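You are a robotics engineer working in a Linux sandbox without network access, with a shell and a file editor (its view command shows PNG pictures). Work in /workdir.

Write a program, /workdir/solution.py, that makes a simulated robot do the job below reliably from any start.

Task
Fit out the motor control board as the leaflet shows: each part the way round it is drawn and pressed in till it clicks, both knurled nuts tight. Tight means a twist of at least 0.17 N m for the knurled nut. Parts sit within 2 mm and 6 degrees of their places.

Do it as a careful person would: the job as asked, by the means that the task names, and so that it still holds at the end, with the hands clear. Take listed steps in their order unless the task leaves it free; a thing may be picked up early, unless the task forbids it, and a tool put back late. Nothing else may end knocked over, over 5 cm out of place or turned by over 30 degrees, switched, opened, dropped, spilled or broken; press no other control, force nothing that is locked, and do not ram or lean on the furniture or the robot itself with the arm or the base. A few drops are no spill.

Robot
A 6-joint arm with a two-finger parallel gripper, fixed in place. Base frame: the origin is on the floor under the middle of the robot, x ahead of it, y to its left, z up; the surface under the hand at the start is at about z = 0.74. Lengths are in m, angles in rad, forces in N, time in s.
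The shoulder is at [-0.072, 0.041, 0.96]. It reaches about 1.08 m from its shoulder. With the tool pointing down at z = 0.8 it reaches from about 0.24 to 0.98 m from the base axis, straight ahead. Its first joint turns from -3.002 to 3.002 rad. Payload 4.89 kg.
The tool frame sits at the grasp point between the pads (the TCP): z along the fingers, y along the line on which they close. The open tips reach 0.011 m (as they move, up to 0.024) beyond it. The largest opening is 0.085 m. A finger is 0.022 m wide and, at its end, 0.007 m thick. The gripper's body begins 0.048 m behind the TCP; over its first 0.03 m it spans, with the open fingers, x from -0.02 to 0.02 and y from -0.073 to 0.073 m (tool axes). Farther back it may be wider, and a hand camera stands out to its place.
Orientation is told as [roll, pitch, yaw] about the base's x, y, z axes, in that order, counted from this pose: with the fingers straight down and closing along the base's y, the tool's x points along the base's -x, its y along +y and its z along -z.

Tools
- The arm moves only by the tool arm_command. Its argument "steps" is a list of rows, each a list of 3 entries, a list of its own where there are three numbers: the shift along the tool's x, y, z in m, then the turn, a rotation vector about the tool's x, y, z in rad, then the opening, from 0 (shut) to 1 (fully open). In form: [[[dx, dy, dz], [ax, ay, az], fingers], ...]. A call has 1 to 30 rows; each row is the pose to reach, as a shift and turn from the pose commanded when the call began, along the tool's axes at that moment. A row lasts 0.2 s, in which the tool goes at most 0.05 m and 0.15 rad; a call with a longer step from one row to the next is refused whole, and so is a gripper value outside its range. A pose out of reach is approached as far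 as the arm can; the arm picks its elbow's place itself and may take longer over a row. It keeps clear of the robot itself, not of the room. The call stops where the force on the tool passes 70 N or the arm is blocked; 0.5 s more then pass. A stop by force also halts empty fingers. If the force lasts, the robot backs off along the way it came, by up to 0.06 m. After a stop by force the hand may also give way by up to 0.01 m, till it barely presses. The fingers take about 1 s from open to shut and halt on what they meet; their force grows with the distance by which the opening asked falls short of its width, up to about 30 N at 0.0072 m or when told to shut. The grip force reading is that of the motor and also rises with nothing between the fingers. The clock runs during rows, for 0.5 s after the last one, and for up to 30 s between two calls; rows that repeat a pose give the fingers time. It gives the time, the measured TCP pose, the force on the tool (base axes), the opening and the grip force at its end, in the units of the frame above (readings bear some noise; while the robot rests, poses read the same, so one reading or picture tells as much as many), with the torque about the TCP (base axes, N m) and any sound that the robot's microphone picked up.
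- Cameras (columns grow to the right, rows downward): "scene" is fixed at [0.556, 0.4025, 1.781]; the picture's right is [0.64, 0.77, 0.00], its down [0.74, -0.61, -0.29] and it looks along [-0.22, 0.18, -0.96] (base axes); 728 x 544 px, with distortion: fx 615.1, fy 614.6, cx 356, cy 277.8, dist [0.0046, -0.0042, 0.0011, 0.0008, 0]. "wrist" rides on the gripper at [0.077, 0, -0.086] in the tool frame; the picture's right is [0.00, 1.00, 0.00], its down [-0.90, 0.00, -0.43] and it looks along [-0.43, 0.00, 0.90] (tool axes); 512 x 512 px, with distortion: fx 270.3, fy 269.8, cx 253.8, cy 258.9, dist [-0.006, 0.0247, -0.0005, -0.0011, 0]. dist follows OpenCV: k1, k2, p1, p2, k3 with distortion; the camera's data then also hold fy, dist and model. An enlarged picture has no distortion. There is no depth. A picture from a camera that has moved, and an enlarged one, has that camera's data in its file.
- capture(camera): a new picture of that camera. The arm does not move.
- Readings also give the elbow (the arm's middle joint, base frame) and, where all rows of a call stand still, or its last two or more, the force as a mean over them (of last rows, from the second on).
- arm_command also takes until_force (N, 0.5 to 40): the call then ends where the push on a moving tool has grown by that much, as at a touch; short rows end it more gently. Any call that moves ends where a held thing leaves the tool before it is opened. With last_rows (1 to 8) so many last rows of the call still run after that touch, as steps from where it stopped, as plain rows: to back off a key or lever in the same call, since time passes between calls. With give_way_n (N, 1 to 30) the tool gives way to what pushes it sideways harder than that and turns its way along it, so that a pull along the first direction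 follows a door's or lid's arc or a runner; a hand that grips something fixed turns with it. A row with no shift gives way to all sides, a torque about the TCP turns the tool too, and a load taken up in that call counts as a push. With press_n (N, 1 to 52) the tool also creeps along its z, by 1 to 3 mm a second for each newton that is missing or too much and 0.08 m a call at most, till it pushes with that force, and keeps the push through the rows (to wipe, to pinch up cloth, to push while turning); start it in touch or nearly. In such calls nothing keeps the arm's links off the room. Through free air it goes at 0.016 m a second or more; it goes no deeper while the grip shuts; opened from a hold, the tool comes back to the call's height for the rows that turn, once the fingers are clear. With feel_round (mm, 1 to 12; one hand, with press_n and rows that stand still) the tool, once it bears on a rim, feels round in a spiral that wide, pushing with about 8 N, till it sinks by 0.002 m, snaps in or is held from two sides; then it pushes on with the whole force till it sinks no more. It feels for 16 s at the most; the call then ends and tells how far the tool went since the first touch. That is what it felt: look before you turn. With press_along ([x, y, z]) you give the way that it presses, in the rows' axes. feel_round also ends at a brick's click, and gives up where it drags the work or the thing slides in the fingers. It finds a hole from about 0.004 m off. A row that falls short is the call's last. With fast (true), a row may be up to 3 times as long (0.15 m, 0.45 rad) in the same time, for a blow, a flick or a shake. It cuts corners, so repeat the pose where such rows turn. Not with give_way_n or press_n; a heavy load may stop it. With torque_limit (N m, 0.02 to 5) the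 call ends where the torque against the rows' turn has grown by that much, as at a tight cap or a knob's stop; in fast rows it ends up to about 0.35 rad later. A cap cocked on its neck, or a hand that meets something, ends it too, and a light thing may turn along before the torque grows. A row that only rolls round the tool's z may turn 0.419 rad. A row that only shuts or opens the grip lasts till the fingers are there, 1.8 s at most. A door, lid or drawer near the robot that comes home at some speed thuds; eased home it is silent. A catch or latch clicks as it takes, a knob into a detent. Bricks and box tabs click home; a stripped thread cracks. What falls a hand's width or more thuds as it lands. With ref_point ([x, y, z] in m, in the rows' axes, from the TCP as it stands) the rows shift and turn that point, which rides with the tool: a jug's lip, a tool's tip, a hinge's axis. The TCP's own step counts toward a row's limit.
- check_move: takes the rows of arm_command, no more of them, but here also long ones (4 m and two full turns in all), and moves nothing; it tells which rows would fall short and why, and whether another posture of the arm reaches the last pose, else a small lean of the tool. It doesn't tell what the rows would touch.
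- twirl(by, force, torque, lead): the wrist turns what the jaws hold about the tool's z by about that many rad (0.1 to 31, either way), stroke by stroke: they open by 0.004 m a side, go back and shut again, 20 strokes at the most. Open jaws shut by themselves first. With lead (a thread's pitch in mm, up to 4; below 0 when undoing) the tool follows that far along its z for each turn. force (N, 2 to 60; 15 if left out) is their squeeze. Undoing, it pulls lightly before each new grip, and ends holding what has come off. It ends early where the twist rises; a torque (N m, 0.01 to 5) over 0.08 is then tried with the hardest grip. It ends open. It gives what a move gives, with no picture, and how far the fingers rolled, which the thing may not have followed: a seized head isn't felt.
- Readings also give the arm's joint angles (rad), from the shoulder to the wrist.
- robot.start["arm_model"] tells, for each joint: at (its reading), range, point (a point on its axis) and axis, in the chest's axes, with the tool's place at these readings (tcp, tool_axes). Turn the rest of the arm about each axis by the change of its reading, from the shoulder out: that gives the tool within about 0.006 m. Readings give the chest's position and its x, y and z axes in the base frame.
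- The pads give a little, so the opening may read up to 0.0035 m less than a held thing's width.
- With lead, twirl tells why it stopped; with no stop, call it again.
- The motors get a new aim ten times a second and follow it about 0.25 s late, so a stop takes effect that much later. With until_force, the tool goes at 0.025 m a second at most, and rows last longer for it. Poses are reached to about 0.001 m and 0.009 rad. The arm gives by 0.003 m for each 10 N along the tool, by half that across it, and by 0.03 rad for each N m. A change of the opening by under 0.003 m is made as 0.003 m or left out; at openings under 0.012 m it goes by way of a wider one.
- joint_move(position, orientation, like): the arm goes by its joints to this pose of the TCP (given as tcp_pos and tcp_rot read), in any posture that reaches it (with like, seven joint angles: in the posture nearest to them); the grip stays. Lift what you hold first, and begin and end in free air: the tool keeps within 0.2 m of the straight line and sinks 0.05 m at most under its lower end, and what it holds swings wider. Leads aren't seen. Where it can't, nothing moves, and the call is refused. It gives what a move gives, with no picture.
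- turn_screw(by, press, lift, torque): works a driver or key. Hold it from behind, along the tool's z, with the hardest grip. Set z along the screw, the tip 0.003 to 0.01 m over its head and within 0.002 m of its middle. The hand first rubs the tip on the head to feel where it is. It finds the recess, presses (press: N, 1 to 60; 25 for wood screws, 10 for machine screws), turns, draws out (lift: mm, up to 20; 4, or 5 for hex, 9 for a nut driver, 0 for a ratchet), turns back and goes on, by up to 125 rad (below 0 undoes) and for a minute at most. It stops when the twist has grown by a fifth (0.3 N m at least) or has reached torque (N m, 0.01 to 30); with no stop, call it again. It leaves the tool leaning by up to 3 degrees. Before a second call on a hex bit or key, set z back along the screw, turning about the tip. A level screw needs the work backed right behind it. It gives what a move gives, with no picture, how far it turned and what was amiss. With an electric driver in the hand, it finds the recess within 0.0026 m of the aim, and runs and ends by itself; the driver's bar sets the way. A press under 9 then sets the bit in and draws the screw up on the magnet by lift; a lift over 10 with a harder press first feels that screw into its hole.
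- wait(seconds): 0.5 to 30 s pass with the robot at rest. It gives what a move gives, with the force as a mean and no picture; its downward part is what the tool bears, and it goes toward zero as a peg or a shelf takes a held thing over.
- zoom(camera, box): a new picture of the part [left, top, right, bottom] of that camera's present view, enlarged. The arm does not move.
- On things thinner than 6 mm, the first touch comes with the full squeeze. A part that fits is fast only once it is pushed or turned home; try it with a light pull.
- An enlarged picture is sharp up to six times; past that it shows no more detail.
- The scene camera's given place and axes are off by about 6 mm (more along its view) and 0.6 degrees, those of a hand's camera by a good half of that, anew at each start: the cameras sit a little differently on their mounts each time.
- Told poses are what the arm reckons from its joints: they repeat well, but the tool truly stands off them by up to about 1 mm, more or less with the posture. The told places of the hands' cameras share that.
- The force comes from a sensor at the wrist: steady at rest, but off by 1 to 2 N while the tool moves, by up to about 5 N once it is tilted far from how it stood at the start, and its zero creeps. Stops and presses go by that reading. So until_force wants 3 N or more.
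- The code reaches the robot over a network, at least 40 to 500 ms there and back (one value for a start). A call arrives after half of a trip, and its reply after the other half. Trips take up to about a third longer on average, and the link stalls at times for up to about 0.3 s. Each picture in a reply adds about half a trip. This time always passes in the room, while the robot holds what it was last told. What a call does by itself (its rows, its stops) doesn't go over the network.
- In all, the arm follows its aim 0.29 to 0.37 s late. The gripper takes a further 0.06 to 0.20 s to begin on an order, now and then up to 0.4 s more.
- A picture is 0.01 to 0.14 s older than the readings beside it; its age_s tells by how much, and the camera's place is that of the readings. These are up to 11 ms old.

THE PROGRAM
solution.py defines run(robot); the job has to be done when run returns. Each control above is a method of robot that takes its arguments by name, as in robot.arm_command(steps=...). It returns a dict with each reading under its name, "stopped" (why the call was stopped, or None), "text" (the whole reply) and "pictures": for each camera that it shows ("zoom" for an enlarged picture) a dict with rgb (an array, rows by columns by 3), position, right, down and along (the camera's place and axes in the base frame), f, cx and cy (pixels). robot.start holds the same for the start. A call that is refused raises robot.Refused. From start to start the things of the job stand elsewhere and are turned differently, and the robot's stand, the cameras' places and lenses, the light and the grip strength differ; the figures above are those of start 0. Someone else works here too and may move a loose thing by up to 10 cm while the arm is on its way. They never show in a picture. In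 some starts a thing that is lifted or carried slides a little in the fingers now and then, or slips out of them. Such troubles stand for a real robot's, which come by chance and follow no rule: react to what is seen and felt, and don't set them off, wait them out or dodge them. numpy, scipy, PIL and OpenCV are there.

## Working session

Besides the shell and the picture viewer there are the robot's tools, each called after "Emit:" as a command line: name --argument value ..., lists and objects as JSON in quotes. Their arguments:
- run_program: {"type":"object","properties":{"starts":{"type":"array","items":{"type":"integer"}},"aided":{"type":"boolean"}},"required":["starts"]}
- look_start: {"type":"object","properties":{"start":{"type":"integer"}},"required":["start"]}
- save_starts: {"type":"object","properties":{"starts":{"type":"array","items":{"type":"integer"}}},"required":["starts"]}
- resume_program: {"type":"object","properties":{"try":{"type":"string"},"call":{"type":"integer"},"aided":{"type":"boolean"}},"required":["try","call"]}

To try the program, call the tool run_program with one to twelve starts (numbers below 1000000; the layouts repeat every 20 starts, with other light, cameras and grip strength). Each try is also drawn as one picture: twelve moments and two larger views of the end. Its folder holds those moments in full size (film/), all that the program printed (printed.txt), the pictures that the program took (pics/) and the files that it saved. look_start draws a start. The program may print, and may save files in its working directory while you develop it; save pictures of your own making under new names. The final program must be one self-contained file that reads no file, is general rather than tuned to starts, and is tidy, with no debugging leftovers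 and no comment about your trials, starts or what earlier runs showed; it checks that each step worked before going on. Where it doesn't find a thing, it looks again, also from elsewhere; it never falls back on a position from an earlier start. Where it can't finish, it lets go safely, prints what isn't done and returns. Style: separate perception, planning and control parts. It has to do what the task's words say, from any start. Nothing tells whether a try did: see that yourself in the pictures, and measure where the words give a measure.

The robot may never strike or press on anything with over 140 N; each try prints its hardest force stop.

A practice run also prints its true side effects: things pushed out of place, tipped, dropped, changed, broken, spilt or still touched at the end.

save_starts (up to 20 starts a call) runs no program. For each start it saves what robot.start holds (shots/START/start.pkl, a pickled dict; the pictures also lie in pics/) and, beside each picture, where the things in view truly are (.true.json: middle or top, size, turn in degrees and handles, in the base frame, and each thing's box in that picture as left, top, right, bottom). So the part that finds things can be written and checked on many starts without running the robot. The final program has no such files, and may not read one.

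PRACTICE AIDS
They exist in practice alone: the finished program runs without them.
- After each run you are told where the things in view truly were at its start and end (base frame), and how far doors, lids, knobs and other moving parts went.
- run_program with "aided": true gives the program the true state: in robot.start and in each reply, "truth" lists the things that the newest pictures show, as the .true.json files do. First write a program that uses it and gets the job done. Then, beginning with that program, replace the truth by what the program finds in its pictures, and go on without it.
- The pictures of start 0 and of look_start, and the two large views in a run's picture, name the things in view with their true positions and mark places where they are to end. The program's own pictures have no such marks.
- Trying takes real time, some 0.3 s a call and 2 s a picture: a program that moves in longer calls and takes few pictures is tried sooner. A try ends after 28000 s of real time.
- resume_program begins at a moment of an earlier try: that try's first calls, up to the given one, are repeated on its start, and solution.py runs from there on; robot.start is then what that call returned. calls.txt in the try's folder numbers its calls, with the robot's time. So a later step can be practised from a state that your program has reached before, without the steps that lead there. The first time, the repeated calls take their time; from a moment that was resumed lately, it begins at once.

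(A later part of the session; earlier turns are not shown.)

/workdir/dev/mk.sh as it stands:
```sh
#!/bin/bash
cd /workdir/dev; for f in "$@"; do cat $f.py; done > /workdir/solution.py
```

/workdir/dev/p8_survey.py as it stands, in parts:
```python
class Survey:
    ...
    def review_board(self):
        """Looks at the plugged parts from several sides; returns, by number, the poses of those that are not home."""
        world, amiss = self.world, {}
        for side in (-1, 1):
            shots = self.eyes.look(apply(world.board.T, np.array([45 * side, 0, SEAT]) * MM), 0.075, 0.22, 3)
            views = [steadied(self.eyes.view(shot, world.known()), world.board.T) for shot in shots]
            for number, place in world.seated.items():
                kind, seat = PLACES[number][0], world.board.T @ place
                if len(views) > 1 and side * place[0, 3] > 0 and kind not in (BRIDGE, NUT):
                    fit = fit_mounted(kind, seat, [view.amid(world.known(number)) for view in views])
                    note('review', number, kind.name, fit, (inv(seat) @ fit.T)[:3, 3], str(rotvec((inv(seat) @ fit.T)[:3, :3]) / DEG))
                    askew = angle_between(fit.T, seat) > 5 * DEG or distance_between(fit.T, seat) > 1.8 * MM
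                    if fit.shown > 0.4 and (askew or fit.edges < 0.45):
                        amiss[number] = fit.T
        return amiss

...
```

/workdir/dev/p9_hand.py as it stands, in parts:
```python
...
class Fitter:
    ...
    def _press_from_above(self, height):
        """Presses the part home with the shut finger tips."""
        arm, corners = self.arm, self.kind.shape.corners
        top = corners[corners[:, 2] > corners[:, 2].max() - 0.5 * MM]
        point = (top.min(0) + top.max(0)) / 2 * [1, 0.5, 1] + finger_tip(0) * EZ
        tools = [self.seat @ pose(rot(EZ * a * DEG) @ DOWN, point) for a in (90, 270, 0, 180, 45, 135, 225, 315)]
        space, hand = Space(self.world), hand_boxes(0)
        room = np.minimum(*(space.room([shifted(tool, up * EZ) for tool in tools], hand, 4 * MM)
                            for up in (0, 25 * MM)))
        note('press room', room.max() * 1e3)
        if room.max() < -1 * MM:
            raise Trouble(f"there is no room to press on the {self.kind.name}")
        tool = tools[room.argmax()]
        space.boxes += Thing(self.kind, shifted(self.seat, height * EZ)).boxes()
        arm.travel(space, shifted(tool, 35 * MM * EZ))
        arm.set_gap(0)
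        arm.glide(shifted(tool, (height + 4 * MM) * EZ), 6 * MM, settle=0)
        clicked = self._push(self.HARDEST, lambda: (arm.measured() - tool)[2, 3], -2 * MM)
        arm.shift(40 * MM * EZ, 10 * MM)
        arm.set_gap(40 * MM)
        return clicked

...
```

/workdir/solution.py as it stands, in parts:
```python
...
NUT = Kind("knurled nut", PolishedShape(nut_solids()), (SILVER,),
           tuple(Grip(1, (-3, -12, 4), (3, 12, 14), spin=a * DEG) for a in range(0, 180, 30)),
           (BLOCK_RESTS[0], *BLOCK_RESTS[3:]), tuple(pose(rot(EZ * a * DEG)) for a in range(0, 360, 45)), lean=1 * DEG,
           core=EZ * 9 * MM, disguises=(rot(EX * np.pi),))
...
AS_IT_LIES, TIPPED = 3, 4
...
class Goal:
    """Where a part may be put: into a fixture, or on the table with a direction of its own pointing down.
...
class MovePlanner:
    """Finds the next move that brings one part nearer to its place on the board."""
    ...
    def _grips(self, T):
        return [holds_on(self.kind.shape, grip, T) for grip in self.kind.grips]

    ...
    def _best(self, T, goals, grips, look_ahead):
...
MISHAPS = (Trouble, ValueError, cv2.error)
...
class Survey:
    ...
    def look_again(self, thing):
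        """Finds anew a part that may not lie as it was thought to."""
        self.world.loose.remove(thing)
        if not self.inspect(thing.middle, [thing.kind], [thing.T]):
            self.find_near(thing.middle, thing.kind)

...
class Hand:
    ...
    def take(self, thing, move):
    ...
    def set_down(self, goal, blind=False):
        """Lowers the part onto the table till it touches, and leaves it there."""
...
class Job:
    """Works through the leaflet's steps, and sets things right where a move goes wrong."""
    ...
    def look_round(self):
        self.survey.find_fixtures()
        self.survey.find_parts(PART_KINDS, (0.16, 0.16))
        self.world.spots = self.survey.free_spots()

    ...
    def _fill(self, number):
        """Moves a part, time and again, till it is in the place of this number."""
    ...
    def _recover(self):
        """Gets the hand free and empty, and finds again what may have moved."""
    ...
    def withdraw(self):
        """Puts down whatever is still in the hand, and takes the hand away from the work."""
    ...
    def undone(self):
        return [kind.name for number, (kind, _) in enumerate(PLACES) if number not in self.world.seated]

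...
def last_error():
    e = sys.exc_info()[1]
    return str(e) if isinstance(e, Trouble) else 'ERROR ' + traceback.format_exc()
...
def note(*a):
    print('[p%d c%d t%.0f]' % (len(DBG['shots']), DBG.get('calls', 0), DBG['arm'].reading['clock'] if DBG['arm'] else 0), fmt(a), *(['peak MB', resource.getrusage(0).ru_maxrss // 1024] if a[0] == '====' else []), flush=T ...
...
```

```bash
cd /workdir/dev && ls ../runs | tail -5 && grep -n "review" ../runs/027_start102/notes.txt | cut -c1-220; sed -n 1,60p p2_models.py | head -5; grep -n "STEPS\|^PLACES" -A8 p2_models.py | tail -40
```

```text
025_start107
025_start108
025_start109
026_start102
027_start102
4:[p32 c72 t2009] review 0 motor driver fit(s6.05 c2.09 e0.94 sh1.10 [645.4 403.  761.8] tilt 0) [-0.1  0.  -0.5] [0.1 0.3 0.1]
5:[p32 c72 t2009] review 1 motor driver fit(s6.07 c2.04 e0.95 sh1.12 [645.5 371.  761.8] tilt 0) [-0.2  0.  -0.5] [0.3 0.1 0.2]
6:[p32 c72 t2009] review 2 motor driver fit(s6.07 c2.03 e0.94 sh1.14 [645.5 339.1 761.9] tilt 1) [-0.2  0.  -0.5] [ 0.5 -0.   0.4]
7:[p32 c72 t2009] review 4 terminal block fit(s5.47 c1.25 e0.95 sh1.32 [683.5 402.9 762.5] tilt 1) [-0.   0.1  0.1] [ 0.6  0.3 -0.5]
8:[p32 c72 t2009] review 5 terminal block fit(s5.42 c1.22 e0.95 sh1.33 [683.6 370.9 762.5] tilt 1) [0.  0.2 0.2] [ 0.6 -0.   0.1]
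9:[p32 c72 t2009] review 6 terminal block fit(s5.39 c1.20 e0.97 sh1.26 [683.6 338.9 762.5] tilt 1) [0.  0.1 0.2] [ 0.6 -0.3 -0.1]
10:[p32 c72 t2009] review 9 processor card fit(s4.10 c1.13 e0.73 sh1.04 [601.3 391.  762.2] tilt 0) [-0.2 -0.1 -0.1] [-0.  -0.1  0.3]
11:[p35 c78 t2021] review 3 motor driver fit(s6.26 c2.11 e0.94 sh1.18 [645.4 307.1 761.9] tilt 1) [-0.3 -0.1 -0.5] [-0.   0.6  0.1]
12:[p35 c78 t2021] review 7 terminal block fit(s5.70 c1.30 e0.94 sh1.50 [683.8 306.9 762.3] tilt 2) [-0.   0.3  0. ] [ 1.5  0.2 -0. ]
13:[p35 c78 t2021] review 8 radio card fit(s5.39 c1.72 e0.92 sh0.99 [601.4 326.2 764.1] tilt 11) [ 0.6 -0.1  1.8] [-0.  10.7 -1.4]
14:[p35 c78 t2021] review 10 yellow fuse fit(s6.66 c2.51 e0.99 sh1.08 [631.6 257.  762. ] tilt 0) [-0.2 -0.  -0.3] [ 0.1 -0.4  0.2]
15:[p35 c78 t2021] review 11 blue fuse fit(s5.75 c2.03 e0.94 sh0.97 [658.5 256.9 762. ] tilt 1) [-0.  -0.1 -0.3] [-0.1 -0.8  0.2]
16:[p35 c78 t2021] review 12 red fuse fit(s6.98 c2.43 e0.98 sh1.26 [685.6 257.  762. ] tilt 1) [-0.1  0.  -0.3] [ 0.5  0.4 -0.2]
17:[p35 c78 t2021] review 13 relay fit(s5.66 c1.29 e0.96 sh1.41 [598.6 262.7 762.8] tilt 0) [ 0.  -0.   0.5] [-0.  -0.2 -0.2]
33:[p38 c109 t2072] review 0 motor driver fit(s6.07 c2.17 e0.93 sh1.08 [645.3 403.  761.8] tilt 0) [-0.2 -0.1 -0.5] [-0.2  0.4 -0.1]
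34:[p38 c109 t2072] review 1 motor driver fit(s5.98 c2.13 e0.93 sh1.06 [645.3 371.  761.8] tilt 0) [-0.2 -0.1 -0.5] [-0.1  0.2  0.1]
35:[p38 c109 t2072] review 2 motor driver fit(s5.86 c2.04 e0.93 sh1.05 [645.4 339.1 761.8] tilt 0) [-0.2 -0.1 -0.5] [0.1 0.2 0.2]
36:[p38 c109 t2072] review 4 terminal block fit(s5.30 c1.27 e0.95 sh1.17 [683.5 402.9 762.4] tilt 1) [-0.   0.2  0.1] [ 0.7  0.1 -0.6]
37:[p38 c109 t2072] review 5 terminal block fit(s5.26 c1.21 e0.97 sh1.14 [683.6 370.9 762.5] tilt 1) [0.  0.2 0.1] [ 0.6 -0.1  0.2]
38:[p38 c109 t2072] review 6 terminal block fit(s5.11 c1.19 e0.94 sh1.12 [683.6 338.9 762.4] tilt 1) [0.  0.1 0.1] [ 0.5 -0.   0.3]
39:[p38 c109 t2072] review 9 processor card fit(s4.57 c1.23 e0.77 sh1.21 [601.3 390.9 762.4] tilt 0) [-0.2 -0.1  0.1] [ 0.1 -0.2  0.2]
40:[p41 c115 t2083] review 3 motor driver fit(s5.56 c1.99 e0.94 sh0.91 [645.4 307.  761.9] tilt 1) [-0.2 -0.1 -0.5] [-0.1  0.7 -0.2]
41:[p41 c115 t2083] review 7 terminal block fit(s5.47 c1.21 e0.96 sh1.34 [683.6 306.8 762.3] tilt 1) [ 0.1  0.1 -0. ] [ 0.6  0.2 -0.1]
42:[p41 c115 t2083] review 10 yellow fuse fit(s5.83 c2.24 e0.98 sh0.84 [631.6 257.  762.1] tilt 0) [-0.2 -0.  -0.2] [ 0.2 -0.2 -0.6]
43:[p41 c115 t2083] review 11 blue fuse fit(s5.93 c2.00 e0.98 sh1.01 [658.7 256.7 762.1] tilt 1) [ 0.1  0.  -0.2] [ 0.6 -1.3 -0.3]
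44:[p41 c115 t2083] review 12 red fuse fit(s6.26 c2.24 e0.97 sh1.06 [685.7 257.  762. ] tilt 1) [-0.   0.1 -0.3] [0.5 0.3 0. ]
45:[p41 c115 t2083] review 13 relay fit(s5.78 c1.32 e0.97 sh1.45 [598.6 262.6 762.8] tilt 0) [ 0.1 -0.1  0.5] [ 0.  -0.2 -0.2]
46:[p41 c115 t2083] review 8 radio card fit(s4.63 c1.24 e0.85 sh1.00 [601.3 326.2 762.2] tilt 0) [ 0.5 -0.2 -0.1] [-0.2  0.  -0.9]
106:[p62 c206 t2562] review 0 motor driver fit(s4.21 c1.27 e0.87 sh0.59 [645.2 403.1 761.7] tilt 1) [-0.2 -0.1 -0.9] [-0.3  0.6 -0. ]
107:[p62 c206 t2562] review 1 motor driver fit(s3.80 c0.90 e0.85 sh0.44 [645.  371.1 761.7] tilt 1) [-0.2 -0.2 -0.9] [-0.3  0.9 -0.2]
108:[p62 c206 t2562] review 2 motor driver fit(s2.69 c0.08 e0.67 sh0.13 [644.9 338.7 763.5] tilt 12) [ 0.2 -0.4  1. ] [-11.9  -3.1   2.3]
109:[p62 c206 t2562] review 4 terminal block fit(s5.29 c1.27 e0.94 sh1.20 [683.3 402.9 762.5] tilt 0) [-0.   0.1 -0. ] [ 0.5  0.2 -0.6]
110:[p62 c206 t2562] review 5 terminal block fit(s5.05 c1.04 e0.95 sh1.18 [683.4 370.9 762.5] tilt 0) [0.  0.1 0. ] [0.6 0.1 0.2]
111:[p62 c206 t2562] review 6 terminal block fit(s4.79 c1.25 e0.94 sh0.81 [683.4 338.8 762.5] tilt 0) [0.1 0.1 0. ] [ 0.4 -0.   0.2]
112:[p62 c206 t2562] review 9 processor card fit(s3.87 c1.06 e0.73 sh0.88 [601.1 391.1 762.4] tilt 0) [-0.2 -0.1 -0.2] [ 0.1 -0.   0.2]
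113:[p65 c212 t2574] review 3 motor driver fit(s4.25 c1.41 e0.85 sh0.61 [645.1 307.1 761.9] tilt 1) [-0.2 -0.2 -0.6] [-1.2  0.6  0.2]
114:[p65 c212 t2574] review 7 terminal block fit(s5.37 c1.12 e0.93 sh1.45 [683.4 306.9 762.5] tilt 0) [ 0.   0.1 -0. ] [ 0.5  0.2 -0. ]
115:[p65 c212 t2574] review 10 yellow fuse fit(s6.54 c2.34 e1.00 sh1.09 [631.3 257.2 762.3] tilt 0) [-0.3  0.  -0.2] [ 0.3 -0.1  0.3]
116:[p65 c212 t2574] review 11 blue fuse fit(s5.22 c1.64 e0.96 sh0.85 [658.3 256.6 762.3] tilt 0) [ 0.3 -0.1 -0.2] [ 0.3 -0.2  0. ]
117:[p65 c212 t2574] review 12 red fuse fit(s7.10 c2.53 e0.97 sh1.28 [685.3 257.  762.2] tilt 0) [-0.1 -0.  -0.3] [0.4 0.2 0. ]
118:[p65 c212 t2574] review 13 relay fit(s5.46 c1.49 e0.93 sh1.15 [598.6 262.7 762.9] tilt 1) [0.2 0.3 0.3] [ 0.7 -0.2  0. ]
119:[p65 c212 t2574] review 8 radio card fit(s5.27 c1.93 e0.89 sh0.88 [601.2 326.4 762.4] tilt 0) [ 0.4 -0.1 -0.3] [ 0.  -0.  -0.8]


def unbounded(solid):
    return Solid(solid.faces)

243:STEPS = [[(kind, pose(p=np.array(place) * MM)) for kind, place in step] for step in (
244-    [(DRIVER, (x, 6, SEAT)) for x in COLUMNS],
245-    [(TERMINAL, (x, 44, SEAT)) for x in COLUMNS],
246-    [(RADIO, (8, -38, SEAT)), (PROCESSOR, (-56, -38, SEAT))],
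247-    [(kind, (78, y, SEAT)) for kind, (_, y) in zip(FUSES, FUSE_PADS)] + [(RELAY, (72, -41, SEAT))],
248-    [(BRIDGE, (-20, 6, SHOULDER))],
249-    [(NUT, (*post, SHOULDER + 4)) for post in POSTS])]
250:PLACES = [place for step in STEPS for place in step]
251-PART_KINDS = list(dict.fromkeys(kind for kind, _ in PLACES))
252-
253-# The holders on the mats in which a thin part can be stood for a new grip, as (holder, mat, place on the mat).
254-HOLDERS = {kind: [(Kind("holder", Shape([socket(0, 0, length, 5.45, MAT_TOP - HOLDER_TOP, 0, WHITE, 1.9, 0.95)])), mat,
255-                   pose(p=np.array([*place, HOLDER_TOP]) * MM)) for place in places]
256-           for kinds, length, mat, places in (([RADIO], 23.55, MATS[0], [RADIO_HOLDER]),
257-                                              (FUSES, 19.05, MATS[1], FUSE_HOLDERS))
258-           for kind in kinds}
```

```bash
cd /workdir/dev && sed -i 's/if fit.shown > 0.4 and (askew/if fit.shown > 0.7 and (askew/' p8_survey.py && sed -i 's/lambda: (arm.measured() - tool)\[2, 3\], -2 \* MM)/lambda: (arm.measured() - tool)[2, 3], -4 * MM)/' p9_hand.py && cat p6_grasp.py && grep -n "NUT" p2_models.py p4_search.py p4_map.py p1_shapes.py p5_space.py
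```

```text
STAND_OFF, LIFT, HOVER = 55 * MM, 40 * MM, 55 * MM
STEEPEST = 62 * DEG
AS_IT_LIES, TIPPED = 3, 4


@dataclass
class Goal:
    """Where a part may be put: into a fixture, or on the table with a direction of its own pointing down.

    turns_left counts the set-downs that are still needed after this one; it is -1 for the part's place.
    """
    turns_left: int
    fixture: Thing = None
    T: np.ndarray = None
    down: tuple = None


@dataclass
class Move:
    """How to take a part and where to put it. hold is the tool's pose in the part's frame."""
    hold: np.ndarray
    width: float
    opening: float
    back: np.ndarray
    goal: Goal
    cost: float


def lean_of(tools):
    return np.arccos(np.clip(-tools[..., 2, 2], -1, 1))


def crowding(gap):
    """The cost of having so little room."""
    return 0.25 * np.maximum(4 - gap / MM, 0) + 0.05 * np.maximum(8 - gap / MM, 0) + np.where(gap < 0.5 * MM, np.inf, 0)


def opened(width, spare):
    """An opening that is wider than a part by some spare, and that the jaws go to directly."""
    return max(width + spare, 12.5 * MM)


def all_pairs(a, b):
    return (grid.ravel() for grid in np.meshgrid(a, b))


def holds_on(shape, grip, T):
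    """Tool poses in the part's frame that put the pads on a grip from above, their costs, and the grip's width."""
    low, high = np.array(grip.low) * MM, np.array(grip.high) * MM
    middle, size = (low + high) / 2, high - low
    closing, u, v = np.roll(np.eye(3), -grip.axis, 0)
    spin = pose(rot(EZ * grip.spin))
    up, floor = (T @ spin)[2, :3], np.min(shape.corners @ T[2, :3]) + 0.7 * MM
    rise = unit(up - closing * (up @ closing))
    width, face = size @ closing, (size @ u) * (size @ v) / MM ** 2
    share = (np.arange(7) - 3) / 7
    patch = middle + (share[:, None, None] * size * u + share[:, None] * size * v).reshape(-1, 3)
    step = 1 * MM if min(size @ u, size @ v) < 6 * MM else 2 * MM
    deep, aside = all_pairs(np.arange(-8 * MM, 15 * MM, step), np.arange(-14 * MM, 15 * MM, 2 * step))
    holds, costs = [np.zeros((0, 4, 4))], [np.zeros(0)]
    for angle, y in itertools.product(np.arange(0, 360, 5) * DEG, (closing, -closing)):
        z = u * np.cos(angle) + v * np.sin(angle)
        x = np.cross(y, z)
        if up @ z > -np.cos(STEEPEST):
            continue
        tips = middle + np.outer(deep, z) + np.outer(aside, x)
        under = floor - (tips @ up - 11 * MM * abs(x @ up))
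        tips += np.outer(under * (under > 0) * (under < step), rise)
        inside = np.minimum((tips @ z)[:, None] - patch @ z, 11 * MM - np.abs((tips @ x)[:, None] - patch @ x))
        covered = np.clip(inside / (1.5 * MM), 0, 1).mean(1)
        good = covered * face > min(grip.least, 0.3 * face)
        holds.append(np.tile(pose(np.c_[x, y, z]), (good.sum(), 1, 1)))
        holds[-1][:, :3, 3] = tips[good] - finger_tip(width) * z
        costs.append((grip.cost + 20 / (8 + covered * face) + 0.6 * (1 - covered) + 0.02 * np.abs(aside) / MM)[good])
    holds, costs = np.concatenate(holds), np.concatenate(costs)
    if len(holds):
        bounds = shape.boxes[:, :, grip.axis]
        proud = (bounds[:, 0] < low[grip.axis] - 0.4 * MM) | (bounds[:, 1] > high[grip.axis] + 0.4 * MM)
        fingers = finger_boxes(width + 8 * MM, width)[[0, 1, 3, 4]].at(holds)
        free = palm_boxes(width)[:1].at(holds).clearance(Boxes.of(shape.boxes), 1 * MM) > 0
        free &= fingers.clearance(Boxes.of(shape.boxes[proud]), 2 * MM) > (1.4 if grip.least > 3 else 0.7) * MM
        holds, costs = holds[free], costs[free]
    return spin @ holds, costs, width


@cache
def skin(shape):
    """Points spread evenly over a shape's faces."""
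    spacing = max(0.9 * MM, shape.radius / 45)
    points = []
    for a, b, c, d in shape.quads:
        s, t = (np.linspace(0, 1, 2 + int(np.linalg.norm(side) / spacing)) for side in (b - a, d - a))
        near, far = a + np.outer(s, b - a), d + np.outer(s, c - d)
        points.append((near + t[:, None, None] * (far - near)).reshape(-1, 3))
    points = np.concatenate(points)
    return points[np.unique(np.round(points / spacing), axis=0, return_index=True)[1]]


def pinches(kind, T):
    """Batches of (holds, costs, width) that squeeze a part level from any side; those across its core hold best."""
    shape = kind.shape
    points, core = apply(T, skin(shape)), apply(T, kind.core)
    offsets, heights = all_pairs(np.linspace(-0.8, 0.8, 11) * shape.radius, np.array([0.8, 2.5, 5, 9]) * MM)
    for yaw in np.arange(0, 180, 6) * DEG:
        across, y = rot(EZ * yaw).T[:2]
        along, wide = (points - core) @ across, points @ y
        batches = {}
        for lean in np.arange(-55, 56, 11) * DEG:
            z = across * np.sin(lean) - EZ * np.cos(lean)
            x = np.cross(y, z)
            tips = core + np.outer(offsets, across) + x * 11 * MM * np.sign(x[2]) * min(abs(lean) / 0.4, 1)
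            tips[:, 2] = points[:, 2].min() + heights + 11 * MM * abs(x[2])
            inside = np.minimum((tips @ z)[:, None] - points @ z, 11 * MM - np.abs((tips @ x)[:, None] - points @ x))
            for tip, depth in zip(tips, inside):
                between = np.flatnonzero(depth > -0.5 * MM)
                if depth.max() < 1.5 * MM:
                    continue
                low, high = wide[between].min(), wide[between].max()
                a, b = (points[between[np.abs(wide[between] - face) < 0.4 * MM]].mean(0) for face in (low, high))
                skew = np.linalg.norm(np.cross(b - a, y)) / (high - low + 1e-6)
                if skew < 1 and 3 * MM < high - low < 70 * MM:
                    width = np.ceil((high - low) / MM) * MM
                    p = tip + y * ((low + high) / 2 - tip @ y) - finger_tip(width) * z
                    off_core = abs(np.average(along[between], weights=depth[between] + 0.5 * MM)) / width
                    cost = 2 * skew + (6 * MM / depth.max()) ** 2 + 20 * off_core
                    batches.setdefault(width, []).extend((pose(np.c_[s * x, s * y, z], p), cost) for s in (-1, 1))
        for width, rows in batches.items():
            holds = inv(T) @ np.array([tool for tool, _ in rows])
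            hand = hand_boxes(width + 10 * MM, width + 4 * MM)
            free = hand.at(holds).clearance(Boxes.of(shape.boxes), 1 * MM) > -0.1 * MM
            if free.any():
                yield holds[free], np.array([cost for _, cost in rows])[free] + 3, width


def rest_pose(shape, down, spot, yaw):
    R = rot(EZ * yaw) @ turn_onto(unit(down), -EZ)
    middle = R @ shape.middle
    return pose(R, spot - [middle[0], middle[1], (shape.corners @ R.T)[:, 2].min()])


def awkwardness(tools):
    """The cost of leaning the hand."""
    lean = lean_of(tools)
    return 0.7 * lean ** 2 + 3 * np.maximum(lean - 50 * DEG, 0) + np.where(lean > STEEPEST + 0.01, np.inf, 0)


class MovePlanner:
    """Finds the next move that brings one part nearer to its place on the board."""

    def __init__(self, world, thing, place, shunned=()):
        self.kind, self.spots, self.start, self.shunned = thing.kind, world.spots, thing.T, shunned
        self.space = Space(world, [thing])
        self.prospects = {}
        kind = self.kind
        self.rests = [Goal(left, down=down) for down, left in kind.rests]
        seats = [Goal(-1, world.board, world.board.T @ place @ twin) for twin in kind.twins]
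        for holder in world.holders(kind):
            if distance_between(holder.T, thing.T) > 4 * MM:
                seats += [Goal(0, holder, holder.T @ twin) for twin in HALF_TURN]
        others = sum((other.boxes() for other in world.loose if other is not thing), Boxes.of([]))
        part = Boxes.of(kind.shape.boxes)
        self.goals = self.rests + [goal for goal in seats if part.at(goal.T[None]).clearance(others, 2 * MM) > MM]

    def plan(self):
        """The best move by one of the part's own grips, or None. Holds like the shunned ones are avoided."""
        return self._best(self.start, self.goals, self._grips(self.start), True)

    def relocate(self):
        """A move by any hold that takes the part to a free spot, as it lies or tipped so that it falls over."""
        down = -self.start[2, :3]
        sides = [unit(np.cross(down, axis)) for axis in np.eye(3)[np.argsort(np.abs(down))[:2]]]
        goals = [Goal(AS_IT_LIES, down=down)]
        goals += [Goal(TIPPED, down=rot(s * side * 50 * DEG) @ down) for side in sides for s in (-1, 1)]
        return self._best(self.start, goals, [*self._grips(self.start), *pinches(self.kind, self.start)], True)

    def _grips(self, T):
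        return [holds_on(self.kind.shape, grip, T) for grip in self.kind.grips]

    def put_away(self, hold, width):
        """A goal on the table at which the part can be let go as it is held now, or None."""
        hand, down = hand_boxes(opened(width, 8 * MM), width), hold[:3, 2]
        for goal in sorted(self.rests, key=lambda goal: self._end_costs(goal, hold[None], hand)[0]):
            if np.isfinite(self._end_costs(goal, hold[None], hand)[0]):
                for _, T in self._free_poses(goal, hold, width):
                    return Goal(goal.turns_left, T=T)
        for drop in np.array([0, 4, 10, 20]) * MM:
            for _, T in self._free_poses(Goal(TIPPED, down=down), hold, width, drop):
                return Goal(TIPPED, T=T)
        return None

    def _end_costs(self, goal, holds, hand):
        if goal.fixture:
            tools = goal.T @ holds
            lean, camera_low = lean_of(tools), np.maximum(-tools[:, 2, 0], 0)
            steepness = unit((holds @ MOUNT)[:, :3, 3] - self.kind.shape.middle)[:, 2]
            costs = (1.5 * lean + (2 if goal.turns_left < 0 else 6) * camera_low
                     + 15 * np.maximum(steepness - np.cos(32 * DEG), 0))
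            costs = np.where((lean <= self.kind.lean) & (steepness < np.cos(20 * DEG)), costs, np.inf)
        else:
            tools = rest_pose(self.kind.shape, goal.down, np.zeros(3), 0) @ holds
            costs = awkwardness(tools) + crowding(hand.at(tools).lowest())
        return costs + 6 * (1 + goal.turns_left)

    def _options(self, T, goals, grips):
        """Batches of (costs, holds, width, opening, goal), with the costs that are known without looking round."""
        for holds, costs, width in grips:
            hand = hand_boxes(opened(width, 5 * MM), width)
            keep = hand.at(T @ holds).lowest() > self.space.floor + 0.5 * MM
            holds, costs = holds[keep], costs[keep]
            costs = costs + awkwardness(T @ holds) + 1.5 * np.abs((T @ holds)[:, 2, 1])
            for other in self.shunned:
                costs += 2.5 * (np.sum((T @ holds)[:, :3, :3] * other[:3, :3], (1, 2)) > 2.9)
            for goal in goals:
                total = costs + self._end_costs(goal, holds, hand)
                order = np.argsort(total)[:np.isfinite(total).sum()]
                for part in np.array_split(order, len(order) // 120 + 1) if len(order) else ():
                    for spare, tight in ((10 * MM, 0), (6 * MM, 0.5), (3.5 * MM, 1.2)):
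                        yield total[part] + tight, holds[part], width, opened(width, spare), goal

    def _best(self, T, goals, grips, look_ahead):
        best = None
        for costs, holds, width, opening, goal in sorted(self._options(T, goals, grips), key=lambda row: row[0][0]):
            limit = np.inf if best is None else best.cost - (0.15 if look_ahead else 2)
            if costs[0] > limit:
                break
            checks = [(T, hand_boxes(opening, width) + mouth_box(width), True)]
            if goal.fixture:
                release = hand_boxes(opened(width, 5 * MM), width)
                checks += [(shifted(goal.T, up * EZ), release, up == 0) for up in (0, 10 * MM, 25 * MM, HOVER)]
            for where, boxes, counts in checks:
                alive = costs < limit
                if alive.any():
                    extra = crowding(self.space.room(where @ holds[alive], boxes, 8 * MM))
                    costs[alive] += (extra + 3 * self._hidden(where, holds[alive]) if counts
                                     else np.where(np.isinf(extra), np.inf, 0))
            for i in np.argsort(costs)[:3]:
                back = self._way_in(T @ holds[i], width, opening) if costs[i] < limit else None
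                end = back is not None and (self._settle(goal, holds[i], width) if look_ahead else goal)
                if end:
                    best = Move(holds[i], width, opening, back, end, costs[i])
                    break
        return best

    def _hidden(self, T, holds):
        """Whether something stands between the part at T and the hand camera."""
        return self.space.boxes.cut(apply(T, self.kind.shape.middle), (T @ holds @ MOUNT)[:, :3, 3])

    def _way_in(self, tool, width, opening):
        """The direction from which the hand can come to a pose; None if it cannot, or cannot lift from there."""
        outward = unit((tool[:3, 3] - SHOULDER_POINT) * [1, 1, 0])
        ways = [EZ, unit(EZ - tool[:3, 2]), -tool[:3, 2], unit(EZ - 0.6 * outward)]
        steps = np.array([3, 7, 13, 22, LIFT / MM, STAND_OFF / MM]) * MM
        hand = hand_boxes(opening)
        room = [np.min(self.space.room([shifted(tool, way * s) for s in steps], hand) - 0.1 * steps) for way in ways]
        way = int(np.argmax(np.minimum(room, 2 * MM) - 0.2 * MM * np.arange(len(ways))))
        lifted = self.space.room([shifted(tool, EZ * s) for s in steps[:-1]], hand_boxes(width))
        return ways[way] if room[way] >= 0 and lifted.min() >= 0 else None

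    def _settle(self, goal, hold, width):
        """The goal with a pose from which the part's next move takes it further, or None."""
        if goal.turns_left < 0:
            return goal
        poses = [(None, goal.T)] if goal.fixture else itertools.islice(self._free_poses(goal, hold, width), 8)
        for key, T in poses:
            key = id(goal), key
            if key not in self.prospects:
                nearer = [other for other in self.goals if other.turns_left < goal.turns_left]
                self.prospects[key] = goal.turns_left == TIPPED or self._best(T, nearer, self._grips(T), False)
            if self.prospects[key]:
                return Goal(goal.turns_left, goal.fixture, T)
        return None

    def _free_poses(self, goal, hold, width, drop=0.0):
        """Numbered poses at free spots in which the part can be let go."""
        shape, hand = self.kind.shape, hand_boxes(opened(width, 8 * MM), width)
        for n, spot in enumerate(self.spots):
            rests = np.array([rest_pose(shape, goal.down, spot + drop * EZ, yaw * DEG) for yaw in range(0, 360, 30)])
            tools = rests @ hold
            free = self.space.room(tools, hand) > 0.5 * MM
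            free &= self.space.room([shifted(tool, LIFT * EZ) for tool in tools], hand, 25 * MM) > 20 * MM
            free &= Boxes.of(shape.boxes).at(rests).clearance(self.space.boxes, 40 * MM) > 30 * MM
            outward = unit((spot - SHOULDER_POINT) * [1, 1, 0])
            for k in sorted(np.flatnonzero(free), key=lambda k: -abs(tools[k, :3, 1] @ outward))[:4]:
                yield (n, k), rests[k]
p2_models.py:231:NUT = Kind("knurled nut", PolishedShape(nut_solids()), (SILVER,),
p2_models.py:249:    [(NUT, (*post, SHOULDER + 4)) for post in POSTS])]
p4_search.py:119:    turns = [rot(EZ * a * DEG) @ rot(EY * np.pi / 2) for a in range(0, 360, 30) if kind is NUT]
p4_map.py:50:        self.loose.append(Thing(kind, levelled(T) if kind is NUT else T))
```

```bash
cd /workdir/dev && cat p4_search.py dbg.py xf.py; grep -n "def nut_shape" -A25 p2_models.py
```

```text
class Templates:
    """A shape drawn small from all sides, as one layer for each of its materials."""
    SIZE, SIDES, SPINS = 28, 260, 30

    def __init__(self, shape):
        self.shape, self.materials = shape, np.unique(shape.material)
        self.pixel = 2 * shape.radius / self.SIZE
        k = np.arange(self.SIDES) + 0.5
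        z, around = 1 - 2 * k / self.SIDES, k * np.pi * (3 - np.sqrt(5))
        self.sights = np.c_[np.sqrt(1 - z * z) * np.cos(around), np.sqrt(1 - z * z) * np.sin(around), z]
        self.turns = np.array([turn_onto(sight, EZ) for sight in self.sights])
        self.spins = np.array([rot(EZ * a) for a in np.arange(self.SPINS) * 2 * np.pi / self.SPINS])
        n, distance, layers = 4 * self.SIZE, 0.2, []
        view = View(np.zeros((n, n, 3)), np.eye(4), 4 * distance / self.pixel, n / 2 - 0.5, n / 2 - 0.5)
        for R in self.turns:
            ids = render(shape, pose(R, distance * EZ - R @ shape.middle), view)
            fine = (ids >= 0)[..., None] & (shape.material[ids][..., None] == self.materials)
            layers.append(fine.reshape(self.SIZE, 4, self.SIZE, 4, -1).mean((1, 3)).transpose(2, 0, 1).ravel())
        u, strength, self.basis = np.linalg.svd(np.array(layers, np.float32), full_matrices=False)
        self.basis, self.mix = self.basis[:90].T.copy(), (u * strength)[:, :90].T.copy()

    def match(self, view, point, reach):
        """For each spin and side the best score near the point and its shift; also the axes of the sight."""
        crop = view.around(point, 1.2 * self.shape.radius + reach, self.pixel / 3)
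        hidden = crop.backdrop[0] * (crop.to_camera(point)[2] - self.shape.radius) > 1
        layers = [cv2.blur(crop.evidence(m) * ~hidden, (3, 3)) for m in self.materials]
        axes = turn_onto(view.camera[:3, 2], unit(point - view.eye)) @ view.camera[:3, :3]
        margin = int(np.ceil(reach / self.pixel))
        grid, shifts = (np.stack([*np.meshgrid(g, g), np.zeros((len(g), len(g)))], -1) * self.pixel for g in (
            np.arange(self.SIZE + 2 * margin) - margin - self.SIZE / 2 + 0.5, np.arange(-margin, margin + 1)))
        near = np.linalg.norm(shifts, axis=2) <= reach + self.pixel / 2
        scores, offsets = [], []
        for R in axes @ self.spins:
            uv = crop.project(point + grid @ R.T).astype(np.float32)
            patch = np.stack([cv2.remap(layer, uv[..., 0], uv[..., 1], cv2.INTER_LINEAR) for layer in layers], -1)
            windows = np.lib.stride_tricks.sliding_window_view(patch, (self.SIZE, self.SIZE), (0, 1))[near]
            table = windows.reshape(len(windows), -1) @ self.basis @ self.mix
            scores.append(table.max(0))
            offsets.append(shifts[near][table.argmax(0)] @ R.T)
        return np.array(scores), np.array(offsets), axes

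    def candidates(self, views, point, reach, count):
        """The best score near a point, and the poses there that go best with all the views."""
        matches = [self.match(view, point, reach) for view in views]
        turns = (matches[0][2] @ self.spins[:, None] @ self.turns).reshape(-1, 3, 3)
        total, normal, pull = 0, 0.02 * np.eye(3), 0
        picked = []
        for scores, offsets, axes in matches:
            local = axes.T @ turns
            side = np.argmax(local[:, 2] @ self.sights.T, 1)
            rest = local @ self.turns[side].transpose(0, 2, 1)
            spin = np.round(np.arctan2(rest[:, 1, 0], rest[:, 0, 0]) * self.SPINS / 2 / np.pi).astype(int) % self.SPINS
            total, pull = total + scores[spin, side], pull + offsets[spin, side]
            normal = normal + np.eye(3) - np.outer(axes[:, 2], axes[:, 2])
            picked.append((offsets[spin, side], axes[:, :2]))
        shift = pull @ np.linalg.inv(normal)
        misfit = sum(np.linalg.norm((offset - shift) @ across, axis=1) for offset, across in picked) / len(views)
        total = total - np.abs(total) * 0.04 * np.maximum(misfit / self.pixel - 1, 0)
        best, poses = total.max() * self.pixel ** 2, []
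        for _ in range(count):
            k = total.argmax()
            poses.append(pose(turns[k], point + shift[k] - turns[k] @ self.shape.middle))
            total[np.sum(turns * turns[k], (1, 2)) > 1 + 2 * np.cos(32 * DEG)] = -np.inf
        return best, poses


@cache
def templates(kind):
    return Templates(kind.shape)


def grain(kind):
    """The size of the finest pixel at which a kind of part is looked at."""
    return max(0.15 * MM, kind.shape.radius / 200)


def polish(kind, T, views, steps, prior=None, slips=None):
    pixels = np.array(steps) * grain(kind)
    return appraise(kind.shape, refine(kind.shape, T, views, pixels, prior, 0.5 * MM, slips), views, pixels[-1])


def lookalikes(kind, T):
    """The poses that put the part's body in the same place another way round."""
    return [T @ pose(R, kind.core - R @ kind.core) for R in kind.disguises]


def best_pose(kind, poses, views, floor):
    """The best fit that these rough poses of a part lead to, none of it under the floor."""
    def best(fits, count):
        kept = []
        for fit in sorted(fits, key=lambda fit: sunk(fit) / (3 * MM) - fit.score):
            if not any(angle_between(fit.T @ twin, other.T) < 8 * DEG for other in kept for twin in kind.twins):
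                kept.append(fit)
        return kept[:count]

    def sunk(fit):
        return max(floor - 1.5 * MM - apply(fit.T, kind.shape.corners)[:, 2].min(), 0)

    fits = [polish(kind, T, views, (5, 3.5, 2.5)) for T in poses]
    fits = [polish(kind, fit.T, views, (2.5, 2.5), slips=fit.slips) for fit in best(fits, 4)]
    fits += [polish(kind, T, views, (3.5, 2.5)) for T in lookalikes(kind, best(fits, 1)[0].T)]
    return best([polish(kind, fit.T, views, (2, 1.4, 1), slips=fit.slips) for fit in best(fits, 3)], 1)[0]


def convincing(fit):
    return fit.edges > 0.6 and fit.colour > 0.6 and fit.shown > 0.15


def strange_area(view, point, radius=20 * MM):
    """How much of what a view shows round a point is not the backdrop."""
    crop = view.around(point, radius, 0.5 * MM)
    return np.sum(ANY_COLOUR[crop.cells] > crop.background) * (crop.to_camera(point)[2] / crop.f) ** 2


def on_edge(kind, T):
    """Poses of a nut that stands on its rim near T; its templates only know how it looks when it lies flat."""
    turns = [rot(EZ * a * DEG) @ rot(EY * np.pi / 2) for a in range(0, 360, 30) if kind is NUT]
    return [pose(R, apply(T, kind.shape.middle) - R @ kind.shape.middle) for R in turns]


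def identify(kinds, views, point, floor, hunches=()):
    """Which of these kinds of part lies near the point, and its fit, or None. Hunches are poses to try as well."""
    rough = [(*templates(kind).candidates(views, point, min(0.9 * kind.shape.radius, 22 * MM), 12), kind)
             for kind in kinds]
    rough.sort(key=lambda row: -row[0])
    found = [(kind, best_pose(kind, [*poses, *hunches, *on_edge(kind, poses[0])], views, floor))
             for score, poses, kind in rough[:3] if score >= min(0.55 * rough[0][0], rough[0][0])]
    found = [(kind, fit) for kind, fit in found if convincing(fit)]
    return max(found, key=lambda r: r[1].colour * r[1].shown * r[0].shape.area * r[1].edges ** 2, default=None)


def levelled(T):
    """The pose of a round part, spun about its axis so that its y axis is level."""
    return T @ pose(rot(EZ * np.arctan2(T[2, 1], T[2, 0])))


import pickle, time, sys, traceback, resource
def last_error():
    e = sys.exc_info()[1]
    return str(e) if isinstance(e, Trouble) else 'ERROR ' + traceback.format_exc()
np.set_printoptions(precision=1, suppress=True, linewidth=200)
DBG = dict(shots=[], arm=None)
def fmt(a):
    if isinstance(a, Fit): return 'fit(s%.2f c%.2f e%.2f sh%.2f %s tilt %.0f)' % (a.score, a.colour, a.edges, a.shown, a.T[:3, 3] * 1e3, np.arccos(np.clip(a.T[2, 2], -1, 1)) / DEG)
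    if isinstance(a, np.ndarray): return str(a * 1e3)
    if isinstance(a, tuple): return ' '.join(fmt(x) for x in a)
    if isinstance(a, float): return '%.2f' % a
    return str(a)
def note(*a):
    print('[p%d c%d t%.0f]' % (len(DBG['shots']), DBG.get('calls', 0), DBG['arm'].reading['clock'] if DBG['arm'] else 0), fmt(a), *(['peak MB', resource.getrusage(0).ru_maxrss // 1024] if a[0] == '====' else []), flush=True, file=DBG.get('notes'))
_shoot = Eyes.shoot
def shoot(self, point, radius):
    s = _shoot(self, point, radius); DBG['shots'].append(dict(tool=s.tool, lens=s.lens, gap=s.gap, point=point, radius=radius, world=dump_world(self.world))); return s
Eyes.shoot = shoot
ALLK = {k.name: k for k in [*PART_KINDS, BOARD, *MATS, LEAFLET]}
def dump_world(w):
    return dict(table=w.table, fixtures=[(t.kind.name, t.T.copy(), t.doubt) for t in w.fixtures.values()], loose=[(t.kind.name, t.T.copy(), t.doubt) for t in w.loose], seated=dict(w.seated), clutter=(w.clutter.centre, w.clutter.axes, w.clutter.half))
def load_world(w, d):
    w.table = d['table']; w.fixtures = {ALLK[n]: Thing(ALLK[n], T, x) for n, T, x in d['fixtures']}; w.loose = [Thing(ALLK[n], T, x) for n, T, x in d['loose']]; w.seated = dict(d['seated']); w.clutter = Boxes(*d['clutter'])
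class Counted:
    def __init__(s, robot): s.r = robot; s.start = robot.start; s.Refused = robot.Refused; s.log = open('texts.txt', 'w'); DBG['notes'] = open('notes.txt', 'w'); DBG['shots'] = []; DBG['calls'] = 0
    def __getattr__(s, name):
        def call(**k):
            r = getattr(s.r, name)(**k); DBG['calls'] = DBG.get('calls', 0) + 1
            if name not in ('zoom', 'capture'): s.log.write('%d %s %s rows %d | %s\n' % (DBG['calls'], name, {a: b for a, b in k.items() if a != 'steps'}, len(k.get('steps', ())), r['text'].replace('\n', ' / '))); s.log.flush()
            return r
        return call
def save_state(eyes, world):
    pickle.dump(dict(shots=DBG['shots'], mount=eyes.mount, gains=eyes.gains, world=dump_world(world), lens=eyes.lens, spots=getattr(world, 'spots', None)), open('state.pkl', 'wb'))

_run=run; _init=Job.__init__
def _i(self,robot): _init(self,robot); DBG['arm']=self.arm; DBG['job']=self
Job.__init__=_i
def run(robot):
    t0=time.time()
    try: _run(Counted(robot))
    finally:
        job=DBG['job']; save_state(job.eyes,job.world); print('pics',len(DBG['shots']),'real',int(time.time()-t0),'cpu',int(time.process_time()),'peak MB',resource.getrusage(0).ru_maxrss//1024)
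```

```bash
cd /workdir/dev && sed -n 150,242p p2_models.py; cat xb.py | head -60
```

```text
    outline = rounded(0, middle, 22, 37.4, 4.7)
    outline[:8] = rounded(0, middle, 22, 37.4, 0.05)[:8]
    solids = []
    for side in (-1, 1):
        for near, far, material in ((0, 1.55, BLACK), (1.55, 6.6, PAD)):
            layer = prism(outline, *sorted(side * (gap / MM / 2 + d) for d in (near, far)), material)
            solids.append(Solid([(q[:, [0, 2, 1]] * [1, -1, 1], m, bevel) for q, m, bevel in layer.faces]))
    return Shape(solids)


@dataclass
class Grip:
    """A block of a part (mm) that the jaws can squeeze along one of the part's axes.

    spin turns the block about the part's z; least is the smallest area of it that the pads may cover.
    """
    axis: int
    low: tuple
    high: tuple
    cost: float = 0.0
    spin: float = 0.0
    least: float = 6.0


@dataclass(eq=False)
class Kind:
    """rests: the ways in which it can be set down, as (direction of down, turns left till upright).

    twins: turns after which it is the same again. disguises: turns about its core after which it only
    looks much the same. lean: how far the hand may lean while fitting it. telltale: colours that give it away.
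    """
    name: str
    shape: Shape
    telltale: tuple = ()
    grips: tuple = ()
    rests: tuple = (((0, 0, -1), 0),)
    twins: tuple = (np.eye(4),)
    lean: float = 25 * DEG
    core: tuple = (0, 0, 0)
    disguises: tuple = (rot(EZ * np.pi),)


def all_round(low, high, top=None):
    return Grip(0, low, high), Grip(1, low, high), Grip(2, (*low[:2], top[0]), (*high[:2], top[1]), 3)


def card_kind(name, solids, telltale, length, width):
    side = np.arctan2(width / 2 - 6, 11.8)
    grips = (Grip(1, (-4.5, -6, 4.1), (7.5, 6, 15.9)), Grip(0, (-4.5, -6, 4.1), (7.5, 6, 15.9), 0.6),
             Grip(0, (length[0], -width / 2, 1), (length[1], width / 2, 4.1), 0.3),
             Grip(1, (length[0], -width / 2, 0), (length[1], width / 2, 4.1), 0.8),
             Grip(2, (-4.5, -6, -6), (7.5, 6, 15.9), 3))
    rests = (((0, 0, -1), 0), *(((0, s * np.cos(side), np.sin(side)), 1) for s in (-1, 1)))
    return Kind(name, Shape(solids, 1.007), telltale, grips, rests, core=EZ * 7 * MM)


HALF_TURN = (np.eye(4), pose(rot(EZ * np.pi)))
CUBE_TURNS = [A @ B @ C for A in (np.eye(3), rot(EZ * np.pi / 2)) for B in (np.roll(np.eye(3), k, 0) for k in range(3))
              for C in (np.eye(3), rot(EX * np.pi), rot(EY * np.pi), rot(EZ * np.pi))]
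BLOCK_RESTS = (((0, 0, -1), 0), ((0, -1, 0), 1), ((0, 1, 0), 1), ((-1, 0, 0), 1), ((1, 0, 0), 1))

DRIVER = card_kind("motor driver", driver_solids(), (PURPLE, BLUE), (-10.15, 10.15), 15.3)
PROCESSOR = card_kind("processor card", processor_solids(), (NAVY,), (-22.75, 21.9), 17.9)
TERMINAL = Kind("terminal block", Shape(terminal_solids(), 1.002), (GREEN,),
                all_round((-10.5, -6.5, 0), (10.5, 6.5, 15), (-7, 19)), BLOCK_RESTS,
                core=EZ * 7.5 * MM, disguises=CUBE_TURNS[1:4])
RELAY = Kind("relay", Shape(relay_solids()), (BLACK,), all_round((-13, -13, 0), (13, 13, 24), (-7.5, 24)), BLOCK_RESTS,
             core=EZ * 11.9 * MM, disguises=CUBE_TURNS[1:])
RADIO = Kind("radio card", Shape(radio_solids()), (RED,),
             (Grip(1, (-8, -4.4, 5.8), (8, 0.8, 22)), Grip(0, (-11, -0.8, 3), (11, 0.8, 30), 1),
              Grip(0, (-11, -2.9, 0), (11, 2.9, 3), 2), Grip(0, (-8, -4.4, 5.8), (8, -0.8, 22), 2, least=2)),
             (((0, -1, 0), 1), ((0, 1, 0.08), 1)), lean=60 * DEG, core=EZ * 14 * MM)
FUSES = [Kind(f"{name} fuse", Shape(fuse_solids(colour)), (colour,),
              (Grip(0, (-9.45, -2.3, 0), (9.45, 2.3, 13)), Grip(1, (-9.45, -2.85, 7), (9.45, 2.85, 13), 0.3),
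               Grip(1, (-7.2, -0.35, -6.5), (7.2, 0.35, 0), 2), Grip(2, (-7.2, -0.6, -6.5), (7.2, 0.6, 13), 3)),
              (((0, -1, -0.05), 1), ((0, 1, -0.05), 1)), HALF_TURN, 60 * DEG,
              EZ * 6.5 * MM, (rot(EX * np.pi),))
         for name, (colour, _) in zip(("yellow", "blue", "red"), FUSE_PADS)]
BRIDGE = Kind("fan bridge", Shape(bridge_solids()), (ORANGE, BLACK),
              (Grip(1, (-17, -20, 4), (17, 20, 16)), Grip(0, (-20, -17, 4), (20, 17, 16), 0.5)),
              BLOCK_RESTS[:3], HALF_TURN, disguises=())
NUT = Kind("knurled nut", PolishedShape(nut_solids()), (SILVER,),
           tuple(Grip(1, (-3, -12, 4), (3, 12, 14), spin=a * DEG) for a in range(0, 180, 30)),
           (BLOCK_RESTS[0], *BLOCK_RESTS[3:]), tuple(pose(rot(EZ * a * DEG)) for a in range(0, 360, 45)), lean=1 * DEG,
           core=EZ * 9 * MM, disguises=(rot(EX * np.pi),))
BOARD = Kind("board", Shape(board_solids()), (PCB, BLACK))
MATS = [Kind(f"{side} mat", Shape(solids), (MAT,), disguises=[rot(EZ * k * np.pi / 2) for k in (1, 2, 3)])
        for side, solids in (("left", left_mat_solids()), ("right", right_mat_solids()))]
LEAFLET = Kind("leaflet", Shape(leaflet_solids()), disguises=())
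LEAFLET_FOOT = Shape([decal(rectangle(0, 0, 520, 56), 0, WOOD), decal(rectangle(0, 20, 420, 40), 1, CARD)])

# The leaflet's steps in their order: each part with its place on the board. The models above
# are built the way round in which the leaflet draws them.
def run(robot):
    robot=Counted(robot); job=Job(robot); DBG['arm']=job.arm; n=restore(robot,job.eyes,job.world); w=job.world; arm=job.arm
    spot=w.spots[0]; out=unit((spot-SHOULDER_POINT)*[1,1,0]); yaw=np.arctan2(out[1],out[0])
    arm.opening=.02
    for lean,roll in ((0,0),(20,0),(45,0),(60,0),(-45,0),(0,0),(0,25)):
        R=rot(EZ*(yaw+np.pi/2))@rot(EY*-lean*DEG)@rot(EX*roll*DEG)@DOWN
        T=pose(R,spot); T=shifted(T,EZ*(w.table-finger_boxes(.02).at(T).lowest()))
        try:
            arm.travel(Space(w),shifted(T,.03*EZ)); arm.glide(shifted(T,.004*EZ),.005); free=arm.rest()
            t=arm.feel(shifted(T,-.008*EZ),3); arm.rest(); a=finger_boxes(arm.gap).at(arm.measured()).lowest()-w.table; f=arm.force-free
            arm.shift(-.002*EZ,settle=3); b=finger_boxes(arm.gap).at(arm.measured()).lowest()-w.table
            print(lean,roll,t,'%.2f %.2f gap %.1f'%(a*1e3,b*1e3,arm.gap*1e3),f,arm.force-free); arm.shift(.03*EZ)
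        except Trouble as e: print(lean,roll,e)
```

```bash
cd /workdir/dev && cat > xn.py <<'EOF'

def put(job, thing, down):
    w=job.world
    pl=MovePlanner(w,thing,np.eye(4))
    move=pl._best(thing.T,[Goal(TIPPED,down=down)],pl._grips(thing.T),True)
    if move is None: print('no move',thing.kind.name,down); return thing
    job.hand.take(thing,move); job.hand.set_down(move.goal,blind=True)
    t=w.loose[-1]; kind=t.kind
    job.survey.look_again(t)
    t=w.loose[-1]
    print('put',kind.name,down,'now',t.kind.name,np.round(t.T[2,:3],2),np.round(t.middle*1e3,1))
    return t
def run(robot):
    job=Job(robot); w=job.world
    job.look_round()
    nuts=[t for t in w.loose if t.kind is NUT]
    try:
        put(job,nuts[0],(1,0,0))
        t=put(job,nuts[1],(1,0,0))
        put(job,t,(0,0,1))
    except MISHAPS as e:
        print('setup trouble',last_error()); job._recover()
    note('SETUP DONE')
    for t in [t for t in w.loose if t.kind is NUT]: w.loose.remove(t)
    try:
        for n in (14,15,16): job._fill(n)
    except (*MISHAPS,Stuck) as e: print('stopped',last_error())
    job.withdraw(); print(job.undone()[14:], sorted(w.seated))
EOF
./mk.sh $(cat base.txt) xn dbg xf; python3 -c "import ast;ast.parse(open('/workdir/solution.py').read())"
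```

```text
(no output)
```

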